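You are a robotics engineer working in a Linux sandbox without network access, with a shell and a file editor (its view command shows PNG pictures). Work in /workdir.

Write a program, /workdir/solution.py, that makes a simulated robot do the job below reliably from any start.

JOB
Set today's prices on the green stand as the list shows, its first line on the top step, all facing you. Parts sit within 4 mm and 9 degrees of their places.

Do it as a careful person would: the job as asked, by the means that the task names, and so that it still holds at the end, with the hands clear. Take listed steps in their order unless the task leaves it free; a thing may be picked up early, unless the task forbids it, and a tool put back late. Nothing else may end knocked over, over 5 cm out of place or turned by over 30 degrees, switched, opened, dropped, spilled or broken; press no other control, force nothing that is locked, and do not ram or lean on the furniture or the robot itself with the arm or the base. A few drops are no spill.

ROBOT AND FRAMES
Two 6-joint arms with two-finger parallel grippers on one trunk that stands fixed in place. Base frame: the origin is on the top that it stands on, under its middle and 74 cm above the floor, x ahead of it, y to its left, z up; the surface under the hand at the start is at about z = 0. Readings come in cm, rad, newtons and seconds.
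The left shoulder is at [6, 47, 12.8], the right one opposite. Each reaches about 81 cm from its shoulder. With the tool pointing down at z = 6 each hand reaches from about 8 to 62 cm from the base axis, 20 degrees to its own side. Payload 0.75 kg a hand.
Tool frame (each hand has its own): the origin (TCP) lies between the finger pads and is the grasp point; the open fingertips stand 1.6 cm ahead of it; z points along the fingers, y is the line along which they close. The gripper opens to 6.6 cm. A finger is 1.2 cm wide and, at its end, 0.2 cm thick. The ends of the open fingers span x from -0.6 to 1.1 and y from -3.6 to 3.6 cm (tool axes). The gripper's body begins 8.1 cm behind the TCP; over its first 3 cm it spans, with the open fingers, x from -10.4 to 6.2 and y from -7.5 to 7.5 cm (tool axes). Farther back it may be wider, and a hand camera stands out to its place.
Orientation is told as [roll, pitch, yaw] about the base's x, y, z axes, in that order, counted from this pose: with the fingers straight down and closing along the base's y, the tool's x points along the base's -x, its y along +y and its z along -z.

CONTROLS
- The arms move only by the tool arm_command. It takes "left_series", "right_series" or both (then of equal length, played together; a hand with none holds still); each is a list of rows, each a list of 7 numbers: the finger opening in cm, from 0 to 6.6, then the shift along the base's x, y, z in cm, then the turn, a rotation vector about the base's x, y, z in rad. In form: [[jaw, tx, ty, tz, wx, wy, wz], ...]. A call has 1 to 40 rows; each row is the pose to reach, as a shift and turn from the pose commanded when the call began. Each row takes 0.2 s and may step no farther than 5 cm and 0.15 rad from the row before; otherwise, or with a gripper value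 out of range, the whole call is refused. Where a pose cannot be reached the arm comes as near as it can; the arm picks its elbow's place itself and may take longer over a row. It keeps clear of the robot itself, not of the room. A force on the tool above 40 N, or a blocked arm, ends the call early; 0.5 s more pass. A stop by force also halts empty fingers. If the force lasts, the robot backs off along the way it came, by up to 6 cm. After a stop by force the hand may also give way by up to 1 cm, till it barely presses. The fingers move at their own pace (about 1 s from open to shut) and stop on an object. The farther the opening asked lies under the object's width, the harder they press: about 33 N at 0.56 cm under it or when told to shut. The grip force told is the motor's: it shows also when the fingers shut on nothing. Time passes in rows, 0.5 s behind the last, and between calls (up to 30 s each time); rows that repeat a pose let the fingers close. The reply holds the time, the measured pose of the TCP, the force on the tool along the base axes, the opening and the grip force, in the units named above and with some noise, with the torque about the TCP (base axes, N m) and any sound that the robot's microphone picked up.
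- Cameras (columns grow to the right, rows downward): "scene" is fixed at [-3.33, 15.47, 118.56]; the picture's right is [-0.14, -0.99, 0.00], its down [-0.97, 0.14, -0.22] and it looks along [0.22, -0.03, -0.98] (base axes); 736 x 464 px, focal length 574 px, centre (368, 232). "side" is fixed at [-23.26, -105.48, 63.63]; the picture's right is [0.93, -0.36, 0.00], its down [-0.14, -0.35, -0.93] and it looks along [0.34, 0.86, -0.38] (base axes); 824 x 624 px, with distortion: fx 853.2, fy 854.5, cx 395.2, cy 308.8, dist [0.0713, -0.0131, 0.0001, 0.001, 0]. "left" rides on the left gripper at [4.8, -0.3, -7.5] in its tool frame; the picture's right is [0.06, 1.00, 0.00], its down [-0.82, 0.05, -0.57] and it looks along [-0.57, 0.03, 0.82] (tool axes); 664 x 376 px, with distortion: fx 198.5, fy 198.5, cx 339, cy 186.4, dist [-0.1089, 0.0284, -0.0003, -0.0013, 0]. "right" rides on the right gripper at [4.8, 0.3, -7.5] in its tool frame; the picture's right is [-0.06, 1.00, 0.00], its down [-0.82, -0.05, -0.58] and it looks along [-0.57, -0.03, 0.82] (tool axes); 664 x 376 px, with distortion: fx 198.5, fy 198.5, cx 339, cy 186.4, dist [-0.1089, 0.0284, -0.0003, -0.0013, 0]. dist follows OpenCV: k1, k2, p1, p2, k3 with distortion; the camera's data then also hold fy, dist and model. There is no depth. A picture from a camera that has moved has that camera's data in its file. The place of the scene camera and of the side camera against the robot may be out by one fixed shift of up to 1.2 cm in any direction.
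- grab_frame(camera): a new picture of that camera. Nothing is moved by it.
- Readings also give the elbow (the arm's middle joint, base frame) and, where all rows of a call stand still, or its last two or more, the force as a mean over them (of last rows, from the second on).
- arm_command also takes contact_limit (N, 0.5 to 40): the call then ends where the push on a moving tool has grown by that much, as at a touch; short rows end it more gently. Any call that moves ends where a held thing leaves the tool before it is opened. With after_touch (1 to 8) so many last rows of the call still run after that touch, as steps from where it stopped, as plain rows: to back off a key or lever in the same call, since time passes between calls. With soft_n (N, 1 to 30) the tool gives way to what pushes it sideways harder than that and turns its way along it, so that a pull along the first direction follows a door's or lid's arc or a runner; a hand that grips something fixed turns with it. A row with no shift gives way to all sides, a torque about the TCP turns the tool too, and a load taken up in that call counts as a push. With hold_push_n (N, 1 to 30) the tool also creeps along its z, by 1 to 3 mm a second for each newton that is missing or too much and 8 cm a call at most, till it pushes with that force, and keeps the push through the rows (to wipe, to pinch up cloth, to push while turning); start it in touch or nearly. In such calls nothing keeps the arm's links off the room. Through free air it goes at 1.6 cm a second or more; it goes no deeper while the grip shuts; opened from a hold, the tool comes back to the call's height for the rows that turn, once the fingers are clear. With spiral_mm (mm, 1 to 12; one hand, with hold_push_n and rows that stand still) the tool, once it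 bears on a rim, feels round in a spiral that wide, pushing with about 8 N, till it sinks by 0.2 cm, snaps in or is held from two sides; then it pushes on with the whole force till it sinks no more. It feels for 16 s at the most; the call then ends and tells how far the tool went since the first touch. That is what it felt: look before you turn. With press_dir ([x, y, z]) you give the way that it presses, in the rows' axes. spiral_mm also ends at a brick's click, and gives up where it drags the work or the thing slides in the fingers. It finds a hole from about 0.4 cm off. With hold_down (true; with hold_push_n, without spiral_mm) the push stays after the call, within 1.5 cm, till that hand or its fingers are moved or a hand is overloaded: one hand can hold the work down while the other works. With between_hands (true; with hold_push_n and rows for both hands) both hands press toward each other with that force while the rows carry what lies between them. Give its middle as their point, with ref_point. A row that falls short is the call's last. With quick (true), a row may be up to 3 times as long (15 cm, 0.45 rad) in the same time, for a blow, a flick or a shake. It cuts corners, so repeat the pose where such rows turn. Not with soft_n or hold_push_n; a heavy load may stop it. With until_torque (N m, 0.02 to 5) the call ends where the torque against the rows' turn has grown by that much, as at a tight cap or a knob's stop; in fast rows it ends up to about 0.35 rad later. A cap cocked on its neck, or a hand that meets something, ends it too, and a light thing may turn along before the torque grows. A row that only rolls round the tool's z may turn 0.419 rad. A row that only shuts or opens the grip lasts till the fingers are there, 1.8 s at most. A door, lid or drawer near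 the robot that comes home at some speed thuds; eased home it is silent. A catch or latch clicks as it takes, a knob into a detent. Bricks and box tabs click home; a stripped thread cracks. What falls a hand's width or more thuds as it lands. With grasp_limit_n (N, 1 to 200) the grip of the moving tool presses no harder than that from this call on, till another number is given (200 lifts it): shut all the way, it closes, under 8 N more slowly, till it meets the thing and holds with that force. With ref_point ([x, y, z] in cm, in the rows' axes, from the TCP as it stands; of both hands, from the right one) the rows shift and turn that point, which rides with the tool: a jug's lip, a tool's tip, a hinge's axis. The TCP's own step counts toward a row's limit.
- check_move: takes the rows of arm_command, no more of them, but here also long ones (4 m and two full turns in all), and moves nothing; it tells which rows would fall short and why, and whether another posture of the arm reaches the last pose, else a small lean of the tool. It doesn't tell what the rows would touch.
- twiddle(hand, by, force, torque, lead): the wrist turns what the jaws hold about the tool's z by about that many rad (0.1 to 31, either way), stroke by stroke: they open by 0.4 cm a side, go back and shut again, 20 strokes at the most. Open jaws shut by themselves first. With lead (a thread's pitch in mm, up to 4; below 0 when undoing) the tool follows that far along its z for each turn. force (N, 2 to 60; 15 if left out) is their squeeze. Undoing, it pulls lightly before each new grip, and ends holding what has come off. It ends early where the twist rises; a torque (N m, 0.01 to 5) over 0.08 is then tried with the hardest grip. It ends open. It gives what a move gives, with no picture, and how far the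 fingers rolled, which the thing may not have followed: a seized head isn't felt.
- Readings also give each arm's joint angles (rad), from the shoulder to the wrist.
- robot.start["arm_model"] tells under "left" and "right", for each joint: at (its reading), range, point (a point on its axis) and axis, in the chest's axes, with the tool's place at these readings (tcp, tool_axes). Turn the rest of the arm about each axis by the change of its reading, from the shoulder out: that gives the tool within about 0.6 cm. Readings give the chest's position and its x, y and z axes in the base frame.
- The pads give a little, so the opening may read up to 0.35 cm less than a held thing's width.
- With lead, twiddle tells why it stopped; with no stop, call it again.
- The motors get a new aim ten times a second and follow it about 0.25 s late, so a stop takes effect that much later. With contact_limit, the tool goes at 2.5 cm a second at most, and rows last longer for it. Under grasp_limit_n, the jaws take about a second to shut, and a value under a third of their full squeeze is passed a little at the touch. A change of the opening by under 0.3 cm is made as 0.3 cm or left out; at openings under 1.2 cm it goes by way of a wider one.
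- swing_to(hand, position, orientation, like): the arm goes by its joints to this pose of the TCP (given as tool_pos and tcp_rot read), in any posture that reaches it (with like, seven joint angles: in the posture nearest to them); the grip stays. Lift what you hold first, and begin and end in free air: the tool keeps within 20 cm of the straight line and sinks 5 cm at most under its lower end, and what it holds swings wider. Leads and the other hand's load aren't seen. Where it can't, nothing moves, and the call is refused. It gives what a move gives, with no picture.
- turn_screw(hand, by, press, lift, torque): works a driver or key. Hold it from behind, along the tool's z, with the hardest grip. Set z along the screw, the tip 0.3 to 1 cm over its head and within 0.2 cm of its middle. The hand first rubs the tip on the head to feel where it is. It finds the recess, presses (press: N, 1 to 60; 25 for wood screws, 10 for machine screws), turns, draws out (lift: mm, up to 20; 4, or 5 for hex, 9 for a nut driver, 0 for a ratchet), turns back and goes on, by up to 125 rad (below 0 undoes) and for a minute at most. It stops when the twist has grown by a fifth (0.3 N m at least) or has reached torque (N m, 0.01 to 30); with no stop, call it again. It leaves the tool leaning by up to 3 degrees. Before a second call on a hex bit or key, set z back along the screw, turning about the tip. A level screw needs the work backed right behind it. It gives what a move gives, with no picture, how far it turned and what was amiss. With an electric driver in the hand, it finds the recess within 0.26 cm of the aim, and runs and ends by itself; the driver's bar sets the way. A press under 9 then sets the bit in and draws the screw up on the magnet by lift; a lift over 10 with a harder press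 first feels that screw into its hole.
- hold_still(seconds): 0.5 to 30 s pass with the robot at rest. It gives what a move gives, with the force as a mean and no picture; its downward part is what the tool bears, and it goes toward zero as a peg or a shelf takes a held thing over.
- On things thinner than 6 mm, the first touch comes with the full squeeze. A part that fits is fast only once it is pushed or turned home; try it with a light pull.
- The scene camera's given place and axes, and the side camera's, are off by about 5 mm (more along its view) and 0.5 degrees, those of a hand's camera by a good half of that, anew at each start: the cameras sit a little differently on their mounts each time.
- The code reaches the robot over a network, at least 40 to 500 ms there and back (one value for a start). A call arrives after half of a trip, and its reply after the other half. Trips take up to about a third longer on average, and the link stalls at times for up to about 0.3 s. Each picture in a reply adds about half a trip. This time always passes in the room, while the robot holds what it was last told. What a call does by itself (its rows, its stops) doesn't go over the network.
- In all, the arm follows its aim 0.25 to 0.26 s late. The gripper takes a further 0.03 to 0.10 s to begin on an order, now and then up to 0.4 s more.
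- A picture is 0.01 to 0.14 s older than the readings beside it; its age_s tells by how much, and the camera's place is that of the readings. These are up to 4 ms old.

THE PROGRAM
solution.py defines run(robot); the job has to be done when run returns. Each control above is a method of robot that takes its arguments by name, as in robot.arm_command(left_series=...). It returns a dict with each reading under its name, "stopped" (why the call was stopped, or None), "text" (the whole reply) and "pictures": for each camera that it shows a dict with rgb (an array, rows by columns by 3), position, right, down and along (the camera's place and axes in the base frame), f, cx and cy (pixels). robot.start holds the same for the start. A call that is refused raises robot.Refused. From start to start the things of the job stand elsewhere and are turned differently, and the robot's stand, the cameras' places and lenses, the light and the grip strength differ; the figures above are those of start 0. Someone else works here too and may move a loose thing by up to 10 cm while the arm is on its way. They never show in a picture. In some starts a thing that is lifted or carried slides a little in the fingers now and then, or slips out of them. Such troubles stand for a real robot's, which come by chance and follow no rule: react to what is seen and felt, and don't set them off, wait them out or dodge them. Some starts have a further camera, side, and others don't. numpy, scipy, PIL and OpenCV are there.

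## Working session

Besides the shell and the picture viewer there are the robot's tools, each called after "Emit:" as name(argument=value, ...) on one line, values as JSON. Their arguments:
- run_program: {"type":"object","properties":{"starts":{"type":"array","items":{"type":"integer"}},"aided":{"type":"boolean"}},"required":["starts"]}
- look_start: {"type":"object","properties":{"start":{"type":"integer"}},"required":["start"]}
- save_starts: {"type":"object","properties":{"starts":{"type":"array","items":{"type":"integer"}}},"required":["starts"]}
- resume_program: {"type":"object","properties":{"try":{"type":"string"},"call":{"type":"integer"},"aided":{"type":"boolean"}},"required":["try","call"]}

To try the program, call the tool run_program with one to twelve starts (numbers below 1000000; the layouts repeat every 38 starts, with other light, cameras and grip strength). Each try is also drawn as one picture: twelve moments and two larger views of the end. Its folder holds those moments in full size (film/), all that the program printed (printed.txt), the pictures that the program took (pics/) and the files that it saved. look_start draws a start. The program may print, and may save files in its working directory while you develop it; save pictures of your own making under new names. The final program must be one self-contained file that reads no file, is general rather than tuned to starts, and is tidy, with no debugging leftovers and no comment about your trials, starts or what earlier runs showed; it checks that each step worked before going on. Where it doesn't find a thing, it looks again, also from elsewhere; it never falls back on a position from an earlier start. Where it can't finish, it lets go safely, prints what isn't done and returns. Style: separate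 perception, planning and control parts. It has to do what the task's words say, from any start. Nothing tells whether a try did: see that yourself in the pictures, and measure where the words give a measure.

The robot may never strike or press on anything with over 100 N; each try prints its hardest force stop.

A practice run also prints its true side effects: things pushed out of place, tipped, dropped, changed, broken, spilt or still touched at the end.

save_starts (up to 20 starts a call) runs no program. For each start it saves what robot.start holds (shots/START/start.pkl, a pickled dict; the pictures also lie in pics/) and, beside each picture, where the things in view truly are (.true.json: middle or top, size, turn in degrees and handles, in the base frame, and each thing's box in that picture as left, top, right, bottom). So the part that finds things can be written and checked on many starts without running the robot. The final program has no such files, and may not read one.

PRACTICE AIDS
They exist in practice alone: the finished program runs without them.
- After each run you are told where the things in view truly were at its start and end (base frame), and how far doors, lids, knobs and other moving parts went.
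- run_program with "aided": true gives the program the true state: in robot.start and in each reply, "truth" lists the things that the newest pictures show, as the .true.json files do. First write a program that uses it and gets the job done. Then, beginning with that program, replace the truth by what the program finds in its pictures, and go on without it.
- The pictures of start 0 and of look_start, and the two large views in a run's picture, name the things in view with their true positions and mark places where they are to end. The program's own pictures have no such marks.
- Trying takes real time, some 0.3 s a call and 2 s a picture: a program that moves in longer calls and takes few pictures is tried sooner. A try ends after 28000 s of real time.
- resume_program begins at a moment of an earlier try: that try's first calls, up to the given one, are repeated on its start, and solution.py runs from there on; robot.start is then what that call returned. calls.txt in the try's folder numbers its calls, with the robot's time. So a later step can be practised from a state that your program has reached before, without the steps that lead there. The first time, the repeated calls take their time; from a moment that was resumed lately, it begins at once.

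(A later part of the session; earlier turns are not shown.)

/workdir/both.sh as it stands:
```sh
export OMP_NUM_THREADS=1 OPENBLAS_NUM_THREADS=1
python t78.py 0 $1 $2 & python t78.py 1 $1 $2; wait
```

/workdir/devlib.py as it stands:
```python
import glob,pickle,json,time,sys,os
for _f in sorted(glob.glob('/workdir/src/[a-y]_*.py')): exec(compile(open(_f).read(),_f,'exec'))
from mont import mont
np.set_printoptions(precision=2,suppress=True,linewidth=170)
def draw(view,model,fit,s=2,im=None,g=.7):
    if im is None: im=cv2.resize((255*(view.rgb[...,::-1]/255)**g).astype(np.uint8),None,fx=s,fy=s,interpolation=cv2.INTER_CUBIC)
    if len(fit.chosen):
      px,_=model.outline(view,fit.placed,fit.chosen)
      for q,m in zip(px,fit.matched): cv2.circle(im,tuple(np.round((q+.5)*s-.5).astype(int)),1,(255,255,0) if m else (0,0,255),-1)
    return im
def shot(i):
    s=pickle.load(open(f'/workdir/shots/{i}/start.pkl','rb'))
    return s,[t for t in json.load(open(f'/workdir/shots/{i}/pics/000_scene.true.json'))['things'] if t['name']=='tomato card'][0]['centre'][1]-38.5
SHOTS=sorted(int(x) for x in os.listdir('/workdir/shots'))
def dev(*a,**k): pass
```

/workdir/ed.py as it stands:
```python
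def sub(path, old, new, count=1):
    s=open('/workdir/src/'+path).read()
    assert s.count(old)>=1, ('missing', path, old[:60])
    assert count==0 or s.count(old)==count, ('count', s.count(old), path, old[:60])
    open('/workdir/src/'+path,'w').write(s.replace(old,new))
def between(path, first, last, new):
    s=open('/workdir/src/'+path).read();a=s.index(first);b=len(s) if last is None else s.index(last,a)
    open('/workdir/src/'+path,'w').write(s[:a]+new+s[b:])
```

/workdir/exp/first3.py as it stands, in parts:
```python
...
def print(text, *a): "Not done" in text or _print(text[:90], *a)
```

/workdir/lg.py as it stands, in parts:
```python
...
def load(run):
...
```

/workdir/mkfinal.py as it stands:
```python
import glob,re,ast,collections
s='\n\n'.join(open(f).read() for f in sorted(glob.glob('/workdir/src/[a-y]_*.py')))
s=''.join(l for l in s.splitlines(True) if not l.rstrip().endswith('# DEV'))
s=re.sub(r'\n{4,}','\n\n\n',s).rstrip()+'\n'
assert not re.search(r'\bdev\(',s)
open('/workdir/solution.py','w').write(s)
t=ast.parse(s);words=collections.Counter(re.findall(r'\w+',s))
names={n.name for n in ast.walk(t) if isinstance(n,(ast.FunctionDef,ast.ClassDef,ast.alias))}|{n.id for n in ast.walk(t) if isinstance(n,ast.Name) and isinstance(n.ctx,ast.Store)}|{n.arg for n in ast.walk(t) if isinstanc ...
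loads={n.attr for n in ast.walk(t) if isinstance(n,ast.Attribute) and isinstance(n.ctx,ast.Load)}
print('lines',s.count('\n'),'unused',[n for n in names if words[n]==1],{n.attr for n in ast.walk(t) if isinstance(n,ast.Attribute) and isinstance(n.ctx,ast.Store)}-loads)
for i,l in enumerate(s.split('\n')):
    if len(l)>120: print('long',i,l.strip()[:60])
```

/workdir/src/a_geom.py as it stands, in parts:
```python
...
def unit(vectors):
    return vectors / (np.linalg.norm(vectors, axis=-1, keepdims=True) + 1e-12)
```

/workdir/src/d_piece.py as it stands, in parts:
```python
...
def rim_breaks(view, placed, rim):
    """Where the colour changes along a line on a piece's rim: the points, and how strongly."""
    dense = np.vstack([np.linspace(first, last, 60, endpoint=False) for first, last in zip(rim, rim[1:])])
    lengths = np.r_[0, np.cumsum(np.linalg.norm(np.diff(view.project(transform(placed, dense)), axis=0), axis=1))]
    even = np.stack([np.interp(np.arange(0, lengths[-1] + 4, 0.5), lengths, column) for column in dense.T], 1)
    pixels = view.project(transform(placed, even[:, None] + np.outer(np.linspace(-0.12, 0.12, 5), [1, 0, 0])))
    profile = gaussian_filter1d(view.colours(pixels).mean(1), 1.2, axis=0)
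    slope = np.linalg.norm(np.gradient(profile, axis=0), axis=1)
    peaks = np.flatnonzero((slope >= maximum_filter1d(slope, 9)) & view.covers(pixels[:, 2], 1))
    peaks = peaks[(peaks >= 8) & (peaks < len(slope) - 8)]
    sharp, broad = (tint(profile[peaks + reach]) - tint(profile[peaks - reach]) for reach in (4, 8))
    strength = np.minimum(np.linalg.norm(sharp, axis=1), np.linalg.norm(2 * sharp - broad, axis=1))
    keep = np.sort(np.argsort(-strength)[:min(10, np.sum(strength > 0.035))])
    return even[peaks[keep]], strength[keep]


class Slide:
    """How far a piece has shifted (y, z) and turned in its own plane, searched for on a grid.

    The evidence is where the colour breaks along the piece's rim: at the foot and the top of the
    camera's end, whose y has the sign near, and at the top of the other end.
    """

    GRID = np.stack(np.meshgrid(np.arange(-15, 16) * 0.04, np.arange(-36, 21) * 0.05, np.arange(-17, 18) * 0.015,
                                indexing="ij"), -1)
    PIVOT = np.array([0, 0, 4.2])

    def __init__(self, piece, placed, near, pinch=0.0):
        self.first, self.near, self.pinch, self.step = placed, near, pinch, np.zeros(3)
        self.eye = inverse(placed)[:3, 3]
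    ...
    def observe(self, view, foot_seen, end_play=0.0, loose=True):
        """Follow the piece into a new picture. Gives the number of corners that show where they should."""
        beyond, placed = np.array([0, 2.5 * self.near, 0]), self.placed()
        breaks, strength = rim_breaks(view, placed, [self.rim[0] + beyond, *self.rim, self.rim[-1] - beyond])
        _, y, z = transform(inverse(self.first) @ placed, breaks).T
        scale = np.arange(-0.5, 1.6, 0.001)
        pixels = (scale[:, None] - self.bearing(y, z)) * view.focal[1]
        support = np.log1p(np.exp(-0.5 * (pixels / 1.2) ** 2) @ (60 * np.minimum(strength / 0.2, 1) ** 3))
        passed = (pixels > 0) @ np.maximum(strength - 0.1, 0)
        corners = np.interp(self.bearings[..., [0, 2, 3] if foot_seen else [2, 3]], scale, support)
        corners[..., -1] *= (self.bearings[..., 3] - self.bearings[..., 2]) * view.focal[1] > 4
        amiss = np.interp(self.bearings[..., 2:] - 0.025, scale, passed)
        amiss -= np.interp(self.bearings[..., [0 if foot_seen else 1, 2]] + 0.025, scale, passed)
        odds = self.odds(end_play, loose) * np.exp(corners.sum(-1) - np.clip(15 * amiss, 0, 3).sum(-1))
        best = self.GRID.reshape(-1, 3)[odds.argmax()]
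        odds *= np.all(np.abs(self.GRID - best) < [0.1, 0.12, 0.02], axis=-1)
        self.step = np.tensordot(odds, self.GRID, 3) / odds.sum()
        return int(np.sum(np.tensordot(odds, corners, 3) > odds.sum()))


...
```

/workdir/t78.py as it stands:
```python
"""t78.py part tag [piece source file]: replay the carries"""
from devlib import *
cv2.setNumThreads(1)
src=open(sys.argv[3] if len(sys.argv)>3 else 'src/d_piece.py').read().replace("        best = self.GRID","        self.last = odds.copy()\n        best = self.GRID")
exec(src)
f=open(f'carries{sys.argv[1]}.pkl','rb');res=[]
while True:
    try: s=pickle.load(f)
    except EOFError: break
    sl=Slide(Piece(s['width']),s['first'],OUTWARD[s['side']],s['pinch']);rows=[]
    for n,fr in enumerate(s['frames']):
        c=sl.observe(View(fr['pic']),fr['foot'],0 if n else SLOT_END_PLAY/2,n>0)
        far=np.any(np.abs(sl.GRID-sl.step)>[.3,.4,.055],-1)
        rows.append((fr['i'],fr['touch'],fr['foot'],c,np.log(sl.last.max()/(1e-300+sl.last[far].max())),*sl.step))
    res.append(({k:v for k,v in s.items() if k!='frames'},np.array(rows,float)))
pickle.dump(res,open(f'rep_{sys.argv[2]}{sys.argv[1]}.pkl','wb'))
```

View /workdir/v/a.png

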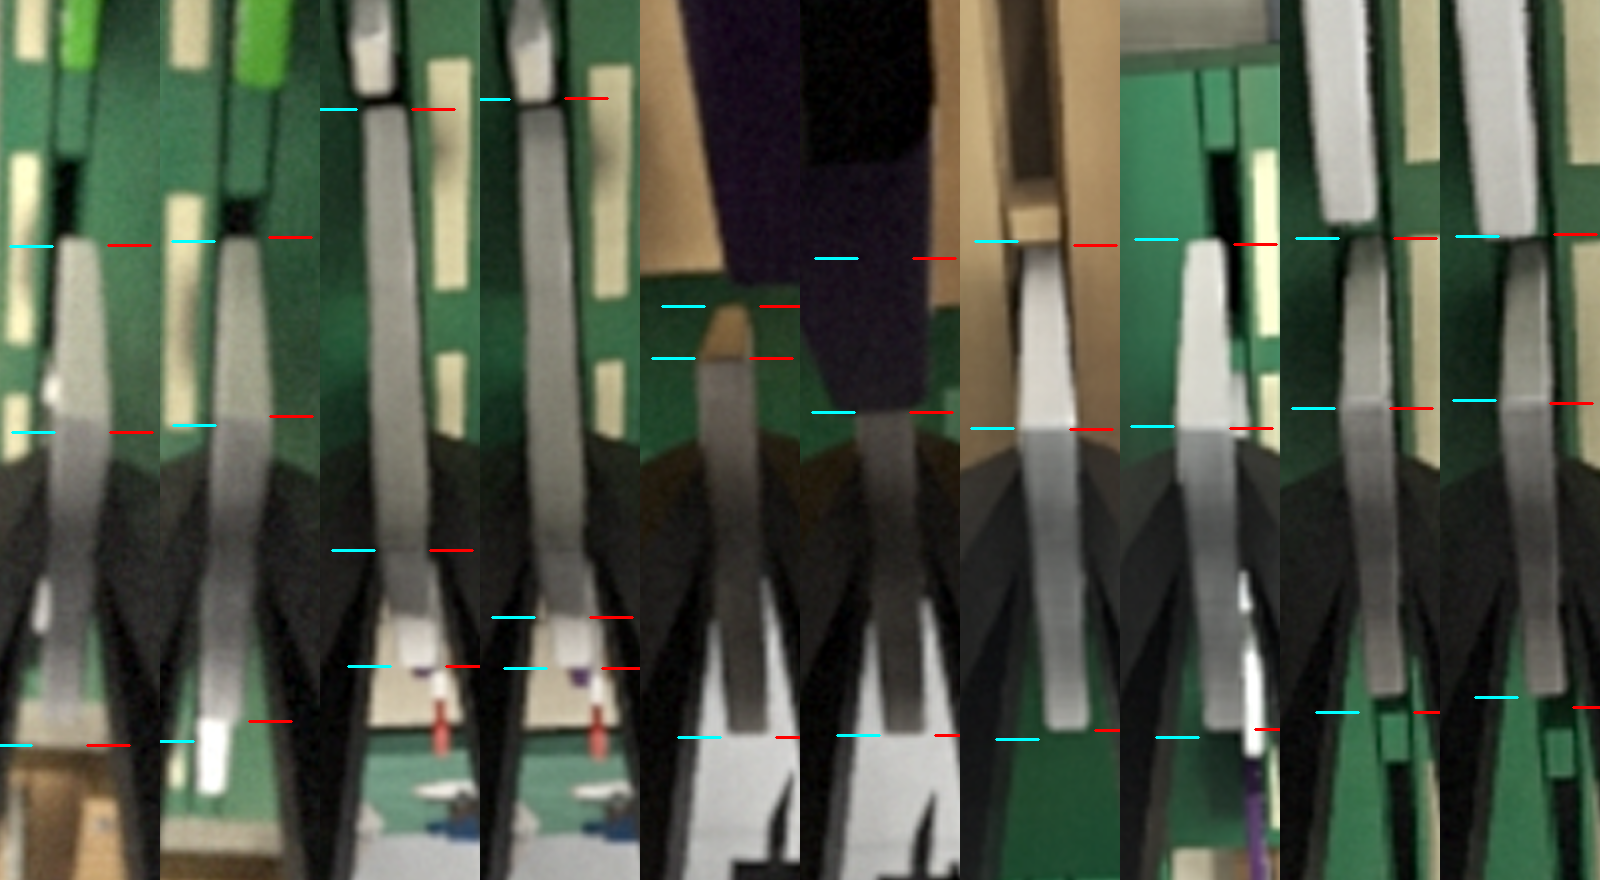

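```bash
cd /workdir && cat > e16.py <<'EOF'
from ed import *
sub('d_piece.py','''    """Where the colour changes along a line on a piece's rim: the points, and how strongly."""
''','''    """Where the colour changes along a line on a piece's rim: the points, how strongly, and if it only brightens."""
''')
sub('d_piece.py','''    keep = np.sort(np.argsort(-strength)[:min(10, np.sum(strength > 0.035))])
    return even[peaks[keep]], strength[keep]
''','''    brightens = unit(sharp) @ unit(np.ones(3)) > 0.9
    keep = np.sort(np.argsort(-strength)[:min(10, np.sum(strength > 0.035))])
    return even[peaks[keep]], strength[keep], brightens[keep]
''')
sub('d_piece.py','''    camera's end, whose y has the sign near, and at the top of the other end.
''','''    camera's end, whose y has the sign near, and at the top of the other end. A break between these
    speaks against a pose, unless it may be the end of the hand's shadow.
''')
sub('d_piece.py','''        breaks, strength = rim_breaks(view, placed, [self.rim[0] + beyond, *self.rim, self.rim[-1] - beyond])
''','''        breaks, strength, brightens = rim_breaks(view, placed, [self.rim[0] + beyond, *self.rim, self.rim[-1] - beyond])
''')
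sub('d_piece.py','''        passed = (pixels > 0) @ np.maximum(strength - 0.1, 0)
''','''        passed = (pixels > 0) @ np.clip(strength - 0.1, 0, np.where(brightens, 0.05, 1))
''')
EOF
cp src/d_piece.py d_piece_v1.txt; python e16.py; sed -i 's/>\[.3,.4,.055\]/>[.3,9,.055 if s["width"]==4 else .12]/' t78.py; sh both.sh v2 2>&1 | tail -5;  python t79.py v2; python t79.py v2 v1 | tail -n +4
```

```text
margins 5173 [7, 12, 53, 158, 752]
in touch 4851 [1, 5, 43, 134, 1006]
at grip 1217 [0, 1, 4, 9, 72]
018_start133 l w4 L9 new1 1120 touch0 foot0 c1 m2.2 [-0.25  0.03  0.06] [-0.25  0.03  0.06]
027_start409 l w8 L12 new1 1511 touch0 foot1 c3 m2.3 [ 0.01 -0.66  7.74] [ 0.05 -0.66  7.71]
020_start2 l w4 L10 new0 2481 1+8/9 touch0 foot1 [-0.08  0.01  0.  ] was [ -0.16  -0.14 -10.35] end [-0.12  0.    0.  ] [ -0.19  -0.15 -10.3 ]
022_start29 r w4 L6 new1 862 2+1/14 touch0 foot0 [-0.02 -0.02 -0.04] was [  0.04  -0.16 -11.17] end [-0.08 -0.19 -1.15] [-0.08 -0.17 -1.03]
023_start29 r w4 L36 new1 1612 4+7/11 touch0 foot1 [ 0.02  0.07 -0.15] was [ 0.04  0.35 -8.69] end [ 0.04  0.07 -0.01] [ 0.05 -0.41 -9.52]
020_start2 r w4 L10 new0 2215 2+8/10 touch0 foot1 [ 0.   -0.01 -0.02] was [ 0.08 -0.1  11.17] end [ 0.41 -0.31 -1.04] [ 0.07 -0.12 11.14]
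022_start3 l w4 L58 new0 1544 9+5/14 touch1 foot0 [-0.   -0.01 -0.05] was [-0.   -0.4  -0.18] end [  0.04  -0.8  -13.83] [-0.   -0.45 -0.06]
022_start3 l w4 L6 new1 1813 3+8/14 touch0 foot1 [-0.03 -0.    0.17] was [ 0.01 -0.54  0.27] end [ 0.04 -0.59  0.01] [ 0.08 -0.6   0.02]
```

```bash
cd /workdir && sh both.sh v1 d_piece_v1.txt 2>&1 | tail -5;  python t79.py v1 | head -3; cat > t81.py <<'EOF'
import pickle,sys,numpy as np
R=sum((pickle.load(open(f'rep_{sys.argv[1]}{k}.pkl','rb')) for k in(0,1)),[])
o=sorted((r[1:,4].min(),s['run'],int(r[1+r[1:,4].argmin(),0]),s['side'][0],s['width'],round(s['lean']),r[1+r[1:,4].argmin(),1:4].astype(int).tolist()) for s,r in R if s['new'])
print([sum(x[0]<t for x in o) for t in (1,2,3,4,5)],len(o))
for x in o[:int(sys.argv[2])]: print('%.1f'%x[0],*x[1:])
EOF
python t81.py v1 0; python t81.py v2 16
```

```text
margins 5173 [12, 19, 58, 164, 755]
in touch 4851 [2, 12, 51, 152, 1039]
at grip 1217 [0, 1, 4, 8, 70]
[np.int64(11), np.int64(21), np.int64(70), np.int64(162), np.int64(299)] 1217
[np.int64(7), np.int64(14), np.int64(66), np.int64(156), np.int64(291)] 1217
0.0 022_start26 1365 r 4.0 6 [0, 0, 1]
0.4 022_start31 2300 r 4.0 6 [0, 0, 1]
0.6 020_start31 2283 r 8.0 12 [0, 1, 2]
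0.6 022_start3 1862 l 4.0 6 [0, 0, 1]
0.6 022_start31 1697 r 4.0 6 [0, 1, 2]
0.9 024_start36 1161 l 4.0 6 [1, 0, 1]
1.0 022_start29 2277 l 4.0 15 [0, 1, 2]
1.4 023_start29 1612 r 4.0 36 [0, 1, 2]
1.7 024_start23 1251 l 4.0 6 [1, 0, 1]
1.8 018_start137 1162 l 4.0 6 [1, 0, 1]
1.9 022_start29 862 r 4.0 6 [0, 0, 1]
1.9 020_start31 148 l 4.0 21 [1, 0, 1]
1.9 021_start31 1489 l 4.0 33 [0, 1, 3]
2.0 018_start183 719 l 4.0 39 [1, 0, 1]
2.1 015_start101 278 l 4.0 6 [0, 0, 1]
2.1 016_start115 1097 l 4.0 6 [1, 0, 1]
```

```bash
cd /workdir && python t80.py v2 v1 020_start2:2481 020_start2:2215 022_start3:1544 024_start36:1161 018_start183:719; python - <<'EOF'
import pickle,numpy as np
np.set_printoptions(precision=2,suppress=True)
R=sum((pickle.load(open(f'rep_v2{k}.pkl','rb')) for k in(0,1)),[])
for s,r in R:
    if s['run']=='022_start3' and 1544 in r[:,0]: print(r[8:]*[1,1,1,1,1,1,1,57.3])
EOF
```

```text
[[1537.      1.      0.      1.      1.71   -0.     -0.     -0.05]
 [1544.      1.      0.      1.      1.5    -0.     -0.01   -0.05]
 [1551.      1.      0.      1.      2.14   -0.     -0.01   -0.05]
 [1558.      1.      0.      2.      0.46    0.04   -0.8   -13.77]
 [1565.      1.      0.      1.      5.24    0.04   -0.81  -13.85]
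 [1572.      1.      0.      1.      4.      0.04   -0.8   -13.83]]
```

View /workdir/v/a.png

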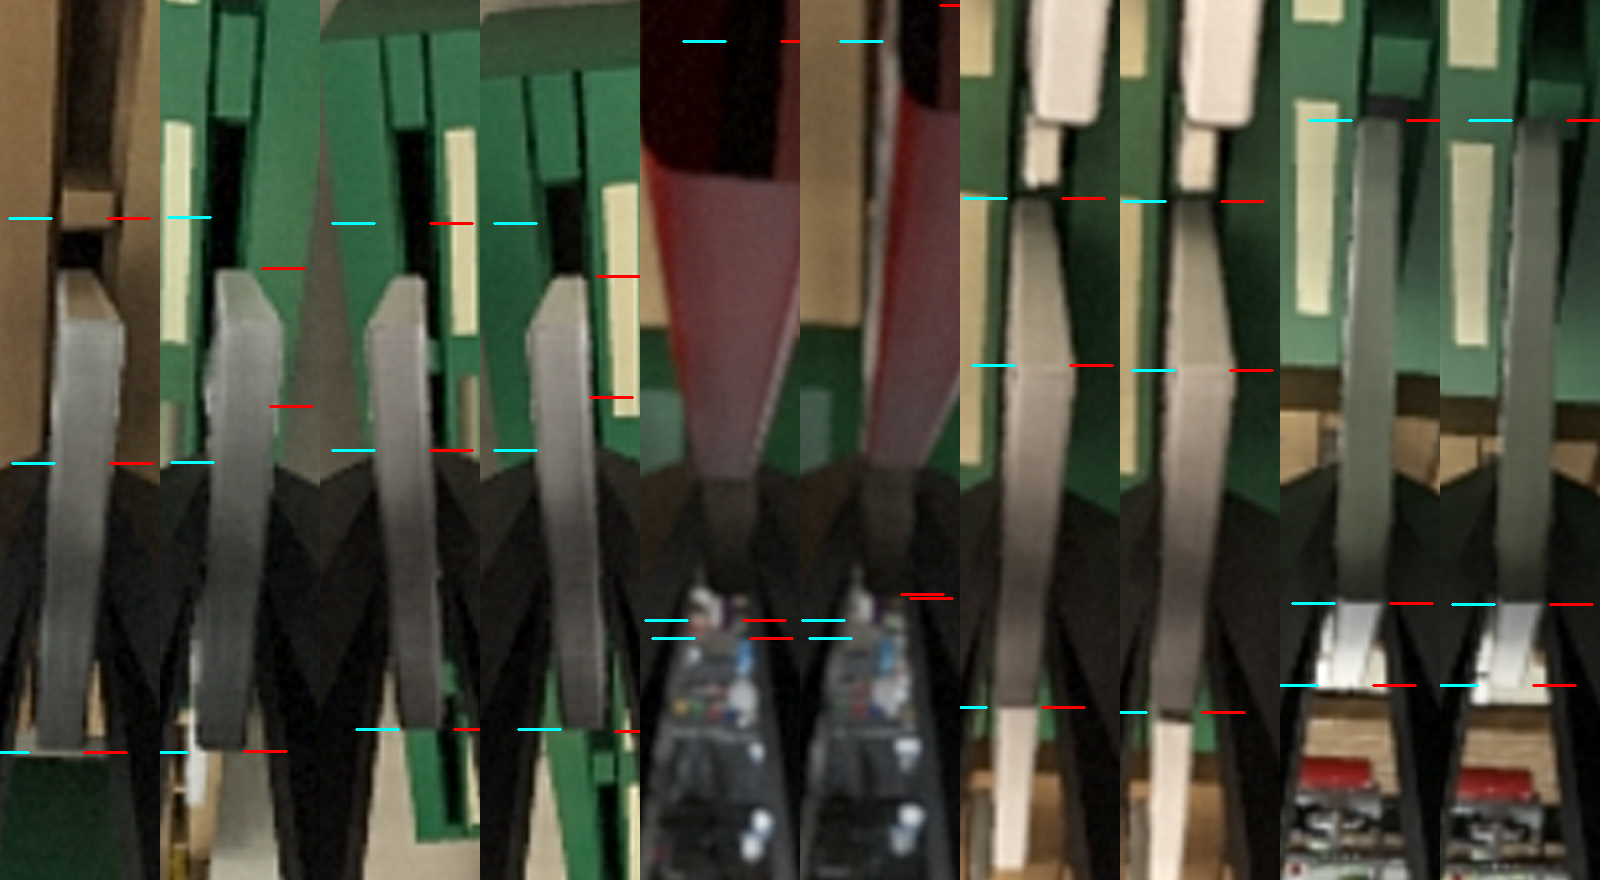

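```bash
cd /workdir && ls && wc -l src/* && python mkfinal.py
```

```text
__pycache__
both.sh
carries0.pkl
carries1.pkl
cnt.py
crop.py
d_piece_old.txt
d_piece_v1.txt
dev0.py
devlib.py
e1.py
e10.py
e11.py
e12.py
e13.py
e14.py
e15.py
e16.py
e2.py
e3.py
e4.py
e5.py
e6.py
e7.py
e8.py
e9.py
ed.py
exp
explib.py
final_v1.py
final_v2.py
fnd.py
jumps.py
lg.py
looks.pkl
marg.py
mkdev.sh
mkdrops.py
mkfinal.py
mkheld.py
mklist.py
mont.py
mv.py
o1.txt
o2.txt
pics
refit.py
rep.py
rep_old0.pkl
rep_old1.pkl
rep_v10.pkl
rep_v11.pkl
rep_v20.pkl
rep_v21.pkl
runs
shots
show.py
sl.py
sl2.py
slipout.py
solution.py
src
src_bak1
src_bak2
src_bak3
start0
strip.py
t1.py
t10.py
t11.py
t12.py
t13.py
t14.py
t15.py
t16.py
t17.py
t18.py
t19.py
t2.py
t20.py
t21.py
t22.py
t23.py
t24.py
t25.py
t25m.py
t26.py
t27.py
t28.py
t29.py
t3.py
t30.py
t31.py
t32.py
t33.py
t34.py
t35.py
t36.py
t37.py
t38.py
t39.py
t4.py
t40.py
t41.py
t42.py
t43.py
t44.py
t45.py
t46.py
t47.py
t48.py
t49.py
t5.py
t50.py
t6.py
t60.py
t61.py
t62.py
t63.py
t64.py
t65.py
t66.py
t67.py
t68.py
t69.py
t7.py
t70.py
t71.py
t72.py
t73.py
t74.py
t75.py
t76.py
t77.py
t78.py
t79.py
t8.py
t80.py
t81.py
t9.py
v
   62 src/a_geom.py
  116 src/b_parts.py
  251 src/c_fit.py
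   84 src/d_find.py
  115 src/d_piece.py
  159 src/d_stray.py
  193 src/e_read.py
  105 src/f_plan.py
  206 src/g_arm.py
  238 src/h_hand.py
  169 src/i_job.py
   23 src/z_dev.py
 1721 total
lines 1679 unused ['numpy', 'run', '__str__'] set()
```

```bash
cd /workdir && cat src/i_job.py
```

```text
# =============================================================================
# The job
# =============================================================================

RACK_VIEWS = ((-7, -5.5, 19), (-7, -3, 19), (-7.5, -8, 16), (-5, -5, 23), (-1, -5, 17), (4, 3, 22))
LIST_VIEWS = ((19, 33, 0.7, 0.0), (21, 35, 0.52, 0.0), (23, 38, 0.58, 0.0), (21, 30, 0.82, 0.0), (21, 30, 0.4, 0.0),
              (23, 36, 0.55, 0.45), (23, 28, 0.55, -0.4))
EXTRA_LEANS = (0.0, 0.0, 0.07, -0.05, 0.03, 0.0, 0.05)


class Job:
    """What is known about the table, and the steps of the job."""

    def __init__(self, robot):
        self.robot = robot
        self.hands = {side: Hand(robot, side) for side in OUTWARD}
        self.stand, self.racks = make_stand(), {side: make_rack(side) for side in OUTWARD}
        self.fixtures = [self.stand, *self.racks.values()]
        self.lines, self.done = None, []

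    def fixed_views(self):
        """New pictures from the cameras that stand still, each taken when it is asked for."""
        for camera in ("scene", "side"):
            if camera in self.robot.start["pictures"]:
                yield View(self.robot.grab_frame(camera=camera)["pictures"][camera])

    def use(self, side):
        """A hand, with the other one out of its way."""
        for other, hand in self.hands.items():
            if other != side:
                hand.park()
        return self.hands[side]

    def find_fixtures(self):
        """Find the stand and the racks with the fixed cameras, the hands out of their view."""
        missing = list(self.fixtures)
        for shift in ([0, 0, 0], [-6, 6, 4]):
            for side, hand in self.hands.items():
                hand.arm.travel([pose(np.multiply(shift, [1, OUTWARD[side], 1])) @ rest_pose(side)], 4.5)
            for view in self.fixed_views():
                for fixture in list(missing):
                    found, share = find_fixture(view, fixture)
                    dev("fixture", name=fixture.name, share=share, at=None if found is None else found[:3, 3])  # DEV
                    if share > 0.55:
                        fixture.pose = found
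                        missing.remove(fixture)
                if not missing:
                    return
        raise Trouble(f"the {missing[0].name} is not to be seen")

    def survey_rack(self, side, thorough):
        """Read the tiles and the cards in a rack, from as many places as that takes or, if thorough, from all."""
        rack = self.racks[side]
        front = rack.slots[0].mouth[0]
        for x, y, z in ((-front, 1.5, 26), *RACK_VIEWS):
            if not thorough and all(slot.piece.legibility > WELL_READ for slot in rack.slots if slot.piece):
                return
            with attempt():
                hand = self.use(side)
                hand.arm.jaw = AJAR
                hand.travel([rack.pose @ pose([front + x, y * OUTWARD[side], z], working_axes(side))], 4.5)
                _, view = hand.look(rack)
                for slot in rack.slots:
                    read_slot(view, slot)
                dev("rack", seen=str([None if s.piece is None else (s.piece.digit, round(float(s.piece.legibility), 2)) if s.width == 4 else round(hue(s.piece.colour)) for s in rack.slots]))  # DEV

    def list_views(self):
        """Pictures that may show the list: the fixed cameras' first, then the hands'."""
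        yield from self.fixed_views()
        for side, (x, y, pitch, yaw) in itertools.product(OUTWARD, LIST_VIEWS):
            axes = turn([0, 0, yaw * OUTWARD[side]]) @ turn([0, -pitch, 0]) @ DOWN
            with attempt():
                hand = self.use(side)
                hand.arm.jaw = WIDE_OPEN
                hand.travel([pose([x, y * OUTWARD[side], 38], axes)], 4.5)
            yield self.hands[side].picture()

    def survey(self):
        """Read the racks and the list, and again from elsewhere while a piece that the list asks for is not found."""
        for thorough in (False, True):
            for side in ("right", "left"):
                self.survey_rack(side, thorough)
            for self.lines in read_lists(self.list_views()):
                if len(self.plan()) == len(self.stand.slots):
                    return
        if self.lines is None:
            raise Trouble("the price list cannot be read")

    def plan(self):
        chains = {side: hand.arm.chain for side, hand in self.hands.items()}
        return plan_moves(self.lines, self.stand, self.racks, chains)

    def move(self, side, source, target):
        """Bring a piece into its slot of the stand.

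        One look checks a smooth first try. After any other, the piece is measured from all round.
        If it has fallen too far over to be held upright, it is first turned up where it is.
        """
        hand, piece = self.use(side), source.piece
        for count, extra_lean in enumerate(EXTRA_LEANS):
            lean = grasp_lean(side, source.offset, choose_lean(hand.stretch, side, piece, target) + extra_lean)
            dev("move", side=side, src=(source.row, source.column), dst=(target.row, target.column), lean=np.degrees(lean), seat=target.seat(), stand=self.stand.pose)  # DEV
            with attempt():
                hand.pick(source, lean, self.fixtures)
                hand.place(source if excess_lean(lean) else target, self.fixtures)
                if count == 0:
                    hand.check_seat(target, piece, self.fixtures)
            if not target.is_seated():
                source = self.recover(hand, piece, source)
            if target.is_seated():
                self.done.append(target)
                return
            with attempt():
                hand.park()
                self.find_fixtures()

    def recover(self, hand, piece, source):
        """Free the hand, putting what it still holds back into its rack. Gives the slot that the piece is at."""
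        for slot in sorted(reversed(self.racks[hand.side].slots), key=lambda slot: slot is not source):
            if hand.piece and hand.holds() and slot.piece is None and slot.width == piece.width:
                with attempt():
                    hand.place(slot, self.fixtures)
        spot = hand.tool()[:3, 3]
        with attempt():
            hand.let_go()
        return source if source.piece is piece else self.find_piece(hand, piece, [spot, source.seat()[:3, 3]])

    def find_piece(self, hand, piece, spots):
        """Search round these spots for a piece that has fallen or sits askew, and note it at the nearest slot."""
        for spot in (*spots, np.mean(spots, 0) + [-2, 0, 0]):
            views = hand.look_from(ROUND_VIEWS, spot, piece, self.fixtures)
            found = find_standing(views, self.fixtures, piece, spot) if len(views) > 1 else None
            if found is not None:
                slot = empty_slots(self.fixtures, found[:3, 3])[0]
                slot.note(piece, offset=inverse(slot.seat()) @ found)
                return slot
        raise Trouble("the lost piece is not seen standing where the fingers could take it")

    def do(self):
        self.find_fixtures()
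        for hand in self.hands.values():
            hand.calibrate()
        self.survey()
        for count, move in enumerate(self.plan()):
            if count - len(self.done) > 1:
                raise Trouble("two pieces could not be set, so it is not safe to go on")
            with attempt():
                self.move(*move)

    def finish(self):
        """Take the hands away and tell what is left undone."""
        for hand in self.hands.values():
            with attempt():
                hand.park()
        next(self.fixed_views())  # DEV
        undone = [slot for slot in self.stand.slots if slot not in self.done]
        for slot in undone:
            print(f"Not done: {slot} " + ("has a piece that was not seen to sit right." if slot.piece else "is empty."))
        if not undone:
            print("The prices are set.")


def run(robot):
    job = Job(robot)
    with attempt():
        job.do()
    job.finish()
```

```bash
cd /workdir && cat src/h_hand.py
```

```text
# =============================================================================
# Control: one hand, steered by its camera
# =============================================================================

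GRASP_TOLERANCE = np.array([0.15, 0.3, 0.25, 0.035, 0.025, 0.025])
ENTRY_TOLERANCE = np.array([0.07, 0.07, 0.2, 0.025, 0.025, 0.025])
SEARCH_PATTERN = ((0, 0), (0, 0), (0, 0.2), (0, -0.2), (0.18, 0), (-0.18, 0), (0, 0.4), (0, -0.4))
FRONT_VIEW = (6.5, 1, 9, 0.0)
ROUND_VIEWS = ((0, 0.5, 11, 0.0), (8, 0.5, 9, 0.0), (5, -1, 9, 0.25), (-4, 1.5, 11, 0.0))


class Hand:
    """An arm with its camera. Its poses are true ones: the readings, corrected by what was seen."""

    def __init__(self, robot, side):
        self.robot, self.side = robot, side
        self.arm = Arm(robot, side)
        self.stated_mount = self.mount = None
        self.errors, self.familiar, self.sight = [], set(), None
        self.piece = self.hold = self.lean = self.slide = None

    def picture(self):
        return View(self.robot.grab_frame(camera=self.side)["pictures"][self.side])

    def calibrate(self):
        """Find where the camera sits against the fingertips, which alone stay dark as the hand leans."""
        brightest = 0
        for lean, enough in ((0.0, 0.97), (-0.4, 0.97), (0.3, 0.85), (0.6, 0.7)):
            self.arm.travel([rest_pose(self.side, lean)])
            view = self.picture()
            view.rgb = brightest = np.maximum(view.rgb, brightest)
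            self.stated_mount = inverse(self.arm.reading) @ view.pose
            fit = fit_model(view, FingerOutline(self.arm.opening), inverse(self.stated_mount), np.zeros(3),
                            [0.4, 0.4, 0.4, 0.005, 0.005, 0.005], 20)
            dev("calib", side=self.side, share=fit.share, off=difference(self.stated_mount @ fit.placed, np.eye(4)))  # DEV
            if fit.share > enough:
                self.mount = inverse(fit.placed)
                return
        raise Trouble(f"the {self.side} camera does not show its fingers clearly")

    def error_near(self, tool):
        """The reading's error as last seen near this pose, and how near that was."""
        if not self.errors:
            return np.zeros(6), np.inf
        apart = [np.linalg.norm(difference(tool, seen) * [1, 1, 1, 20, 20, 20]) for seen, _ in self.errors]
        best = np.argmin(apart + 0.02 * np.arange(len(apart), 0, -1))
        return self.errors[best][1], apart[best]

    def tool(self):
        return displaced(self.arm.reading, self.error_near(self.arm.reading)[0])

    def as_read(self, tool):
        return displaced(tool, -self.error_near(tool)[0])

    def stretch(self, tool):
        return self.arm.chain.stretch(self.as_read(tool))

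    def travel(self, waypoints, pace=3.0):
        self.arm.travel([self.as_read(goal) for goal in waypoints], pace)

    def hover(self, goal, fixtures, top=0.0):
        """Go to a pose, or over it, with the fingers above this top and all that is known to stand on the way."""
        here = self.tool()
        height = max(top, skyline(fixtures, here[:3, 3], goal[:3, 3], 6.0)) + 2 + CLEARANCE
        self.travel([raised(tool, max(height - tool[2, 3], 0)) for tool in (here, goal)], 4.5)

    def park(self):
        here = self.tool()
        if np.linalg.norm(difference(rest_pose(self.side), here)) > 5:
            self.travel([raised(here, max(20 - here[2, 3], 0)), rest_pose(self.side)], 4.5)

    def hide_fingers(self, view):
        view.hidden[:] = 0
        for sign, hull in itertools.product((-1, 1), FINGER_HULLS):
            opening = max(self.arm.opening, PIECE_THICKNESS)
            view.hide(transform(inverse(self.mount), finger_points(hull, opening, sign)), 2)

    def look(self, fixture):
        """Take a picture and find the tool's pose against a fixture, and a held piece's in the tool."""
        if self.sight and self.sight[0] is self.arm.reading and self.sight[1] is fixture:
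            return self.sight[2:]
        model = fixture.model()
        for wide in (fixture not in self.familiar, True):
            view = self.picture()
            self.hide_fingers(view)
            if self.piece:
                view.hide(transform(inverse(self.mount) @ self.hold, self.piece.corners()), 3)
            reading = view.pose @ inverse(self.stated_mount)
            error, apart = self.error_near(reading)
            expected = displaced(reading, error)
            fitter, span = (search_model, 56) if wide or apart > 25 else (fit_model, 24 if apart > 4 else 8)
            fit = fitter(view, model, inverse(expected @ self.mount) @ fixture.pose,
                         transform(inverse(fixture.pose), expected[:3, 3]),
                         np.array([1, 1, 1, 0.06, 0.06, 0.06]) * span / 24, span)
            tool = fixture.pose @ inverse(self.mount @ fit.placed)
            dev("look", side=self.side, name=fixture.name, model=model, fit=fit, tool=tool, jump=difference(tool, expected), error=difference(tool, reading), mount=self.mount, opening=self.arm.opening, span=span)  # DEV
            if fit.count >= 26 + span / 2 and fit.share >= 0.34 + span / 500:
                break
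        else:
            raise Trouble(f"the {self.side} camera does not find the {fixture.name}")
        self.errors.append((reading, difference(tool, reading)))
        self.familiar.add(fixture)
        view.pose = tool @ self.mount
        self.hide_fingers(view)
        if self.piece:
            self.watch_piece(view, fixture)
        self.sight = (self.arm.reading, fixture, tool, view)
        return tool, view

    def look_from(self, places, spot, piece, fixtures):
        """Views of a piece's likely spot, from places given as: ahead of it, beside it, over it, extra lean."""
        views, near = [], empty_slots(fixtures, spot)[0]
        point, top = np.r_[spot[:2], near.floor[2]] + MIDDLE, near.floor[2] + PIECE_HEIGHT
        lean = max(choose_lean(self.stretch, self.side, piece, near) - 0.25, 0)
        for ahead, across, along, extra_lean in places:
            axes = working_axes(self.side, lean + extra_lean)
            with attempt():
                self.hover(pose(point - [ahead, 0, 0] - axes @ [across, 0, along], axes), fixtures, top)
                views.append(self.look(near.fixture)[1])
        return views

    def holds(self):
        return abs(self.arm.opening - PIECE_THICKNESS + 0.1) < 0.25

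    def watch_piece(self, view, fixture):
        """Follow the held piece as it slides in the fingers."""
        if not self.holds():
            raise Trouble(f"the piece has left the {self.side} hand")
        foot = foot_in_sight(view, self.slide, fixture)  # DEV
        corners = self.slide.observe(view, foot_in_sight(view, self.slide, fixture))
        self.hold = self.mount @ self.slide.placed()
        dev("held", corners=corners, foot=foot, step=self.slide.step.copy(), at=view.pose @ self.slide.placed())  # DEV

    def error(self, fixture, goal):
        """Look how far the tool, or the foot of the piece that it holds, is from a pose."""
        tool, _ = self.look(fixture)
        dev("steer", error=difference(goal, tool @ self.hold if self.piece else tool), at=tool @ self.hold if self.piece else tool, held=bool(self.piece))  # DEV
        return difference(goal, tool @ self.hold if self.piece else tool)

    def nudge(self, step, tolerance, **options):
        self.arm.nudge(np.array(step, float), self.hold[:3, 3] if self.piece else np.zeros(3), tolerance, **options)

    def steer(self, fixture, goal, tolerance, tries):
        """Bring the tool, or the foot of the piece that it holds, to a pose."""
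        for count in range(tries):
            error = self.error(fixture, goal)
            if np.all(np.abs(error) < tolerance * (1 + 0.15 * count)):
                return
            self.nudge(error, tolerance)
        raise Trouble(f"the {self.side} hand does not get to its place at the {fixture.name}")

    def reaches(self, goal):
        """Whether the tool can get to a pose and a little farther toward the arm's own base."""
        return self.arm.reaches(difference(self.arm.chain.drawn_in(goal, 0.5), self.tool()))

    def pick(self, slot, lean, fixtures):
        """Take the piece that is at a slot, with this lean against it."""
        standing = slot.seat() @ slot.offset
        grasps = [standing @ grasp_pose(self.side, slot.piece, lean, inward) for inward in (0, 0.5, 1.0, 1.4)]
        self.arm.jaw = AJAR
        self.hover(grasps[0], fixtures)
        self.look(slot.fixture)
        grasp = next(filter(self.reaches, grasps[:-1]), grasps[-1])
        dev("grasp", inward=float(np.linalg.norm(grasp[:3, 3] - grasps[0][:3, 3])))  # DEV
        self.steer(slot.fixture, raised(grasp, 3.4), 2 * GRASP_TOLERANCE, 6)
        self.steer(slot.fixture, grasp, GRASP_TOLERANCE, 7)
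        self.arm.grip(0.0, 4)
        dev("gripped", opening=self.arm.opening)  # DEV
        if not self.holds():
            slot.note(None)
            raise Trouble(f"the fingers did not close on the piece in {slot}")
        tool, view = self.look(slot.fixture)
        self.piece, self.hold, self.lean = slot.piece, pinched(inverse(tool) @ standing), lean
        slot.note(None)
        pinch = transform(inverse(self.hold), PADS)[1]
        self.slide = Slide(self.piece, inverse(self.mount) @ self.hold, OUTWARD[self.side], pinch)
        self.slide.observe(view, False, SLOT_END_PLAY / 2, loose=False)
        self.nudge([0, 0, slot.depth + 1, 0, 0, 0], GRASP_TOLERANCE)

    def place(self, slot, fixtures):
        """Carry the held piece to a slot, lower it to the slot's floor and let go."""
        seat, here = set_down_pose(self.side, self.piece, slot, self.lean), self.tool() @ self.hold
        approach = raised(seat, slot.depth + 1.6)
        if self.stretch(approach @ inverse(self.hold)) > FULL_STRETCH:
            raise Trouble(f"{slot} is out of reach with the piece held as it is")
        height = carrying_height(fixtures, self.piece, here[:3, 3], seat[:3, 3])
        self.travel([raised(foot, height - foot[2, 3]) @ inverse(self.hold) for foot in (here, seat)])
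        tolerance = ENTRY_TOLERANCE * [1, 1, 1, 1, 1, TILE_WIDTH / self.piece.width]
        self.steer(slot.fixture, raised(seat, height - seat[2, 3]), np.array([0.6, 0.4, 2, 0.05, 0.06, 0.06]), 5)
        self.steer(slot.fixture, approach, 4 * tolerance, 6)
        if not any(self.enter(slot, seat @ pose([*offset, 0]), tolerance) for offset in SEARCH_PATTERN):
            raise Trouble(f"the piece does not go into {slot}")
        self.let_go()

    def check_seat(self, slot, piece, fixtures):
        """See that a piece sits in a slot and note it there: a card by its rim, a tile by its digit."""
        if piece.width == CARD_WIDTH:
            seated = card_sits(self.look(slot.fixture)[1], slot, piece, OUTWARD[self.side])
        else:
            views = self.look_from([FRONT_VIEW], slot.seat()[:3, 3], piece, fixtures)
            seated = any(tile_sits(view, slot, piece) for view in views)
        dev("seated", ok=seated)  # DEV
        if not seated:
            raise Trouble(f"the piece is not seen to sit in {slot}")
        slot.note(piece)

    def let_go(self):
        """Open the fingers and lift them clear."""
        self.arm.grip(AJAR)
        self.piece = None
        self.nudge([0, 0, 3.5, 0, 0, 0], GRASP_TOLERANCE, pace=1.0)

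    def enter(self, slot, goal, tolerance):
        """Lower the piece into a slot by small, light steps. Where it is blocked, lift it and give False."""
        blocked, aim = 0, np.inf
        for count in range(16):
            error = self.error(slot.fixture, goal)
            over = -error[2] - slot.depth
            dev("force", force=self.arm.force, over=over, aim=aim)  # DEV
            if error[2] > -0.3:
                return True
            blocked += aim < 0 and over > aim + 0.3
            if blocked > 2:
                if over < -0.8:
                    return True
                break
            lined_up = np.all(np.delete(np.abs(error) < tolerance * (1.4 + 0.08 * count), 2))
            if over < -0.45:
                aim = -slot.depth - 0.2 * blocked
            elif lined_up and over < 0.55:
                aim = over - 0.55 - 0.15 * blocked
            else:
                aim = min(max(0.45 * over, 0.2), over + 0.15)
            error[2] = aim - over
            self.nudge(error, tolerance, pace=0.4, free=aim > 0.1)
        self.nudge([0, 0, 0.6 - over, 0, 0, 0], tolerance, free=False)
        return False
```

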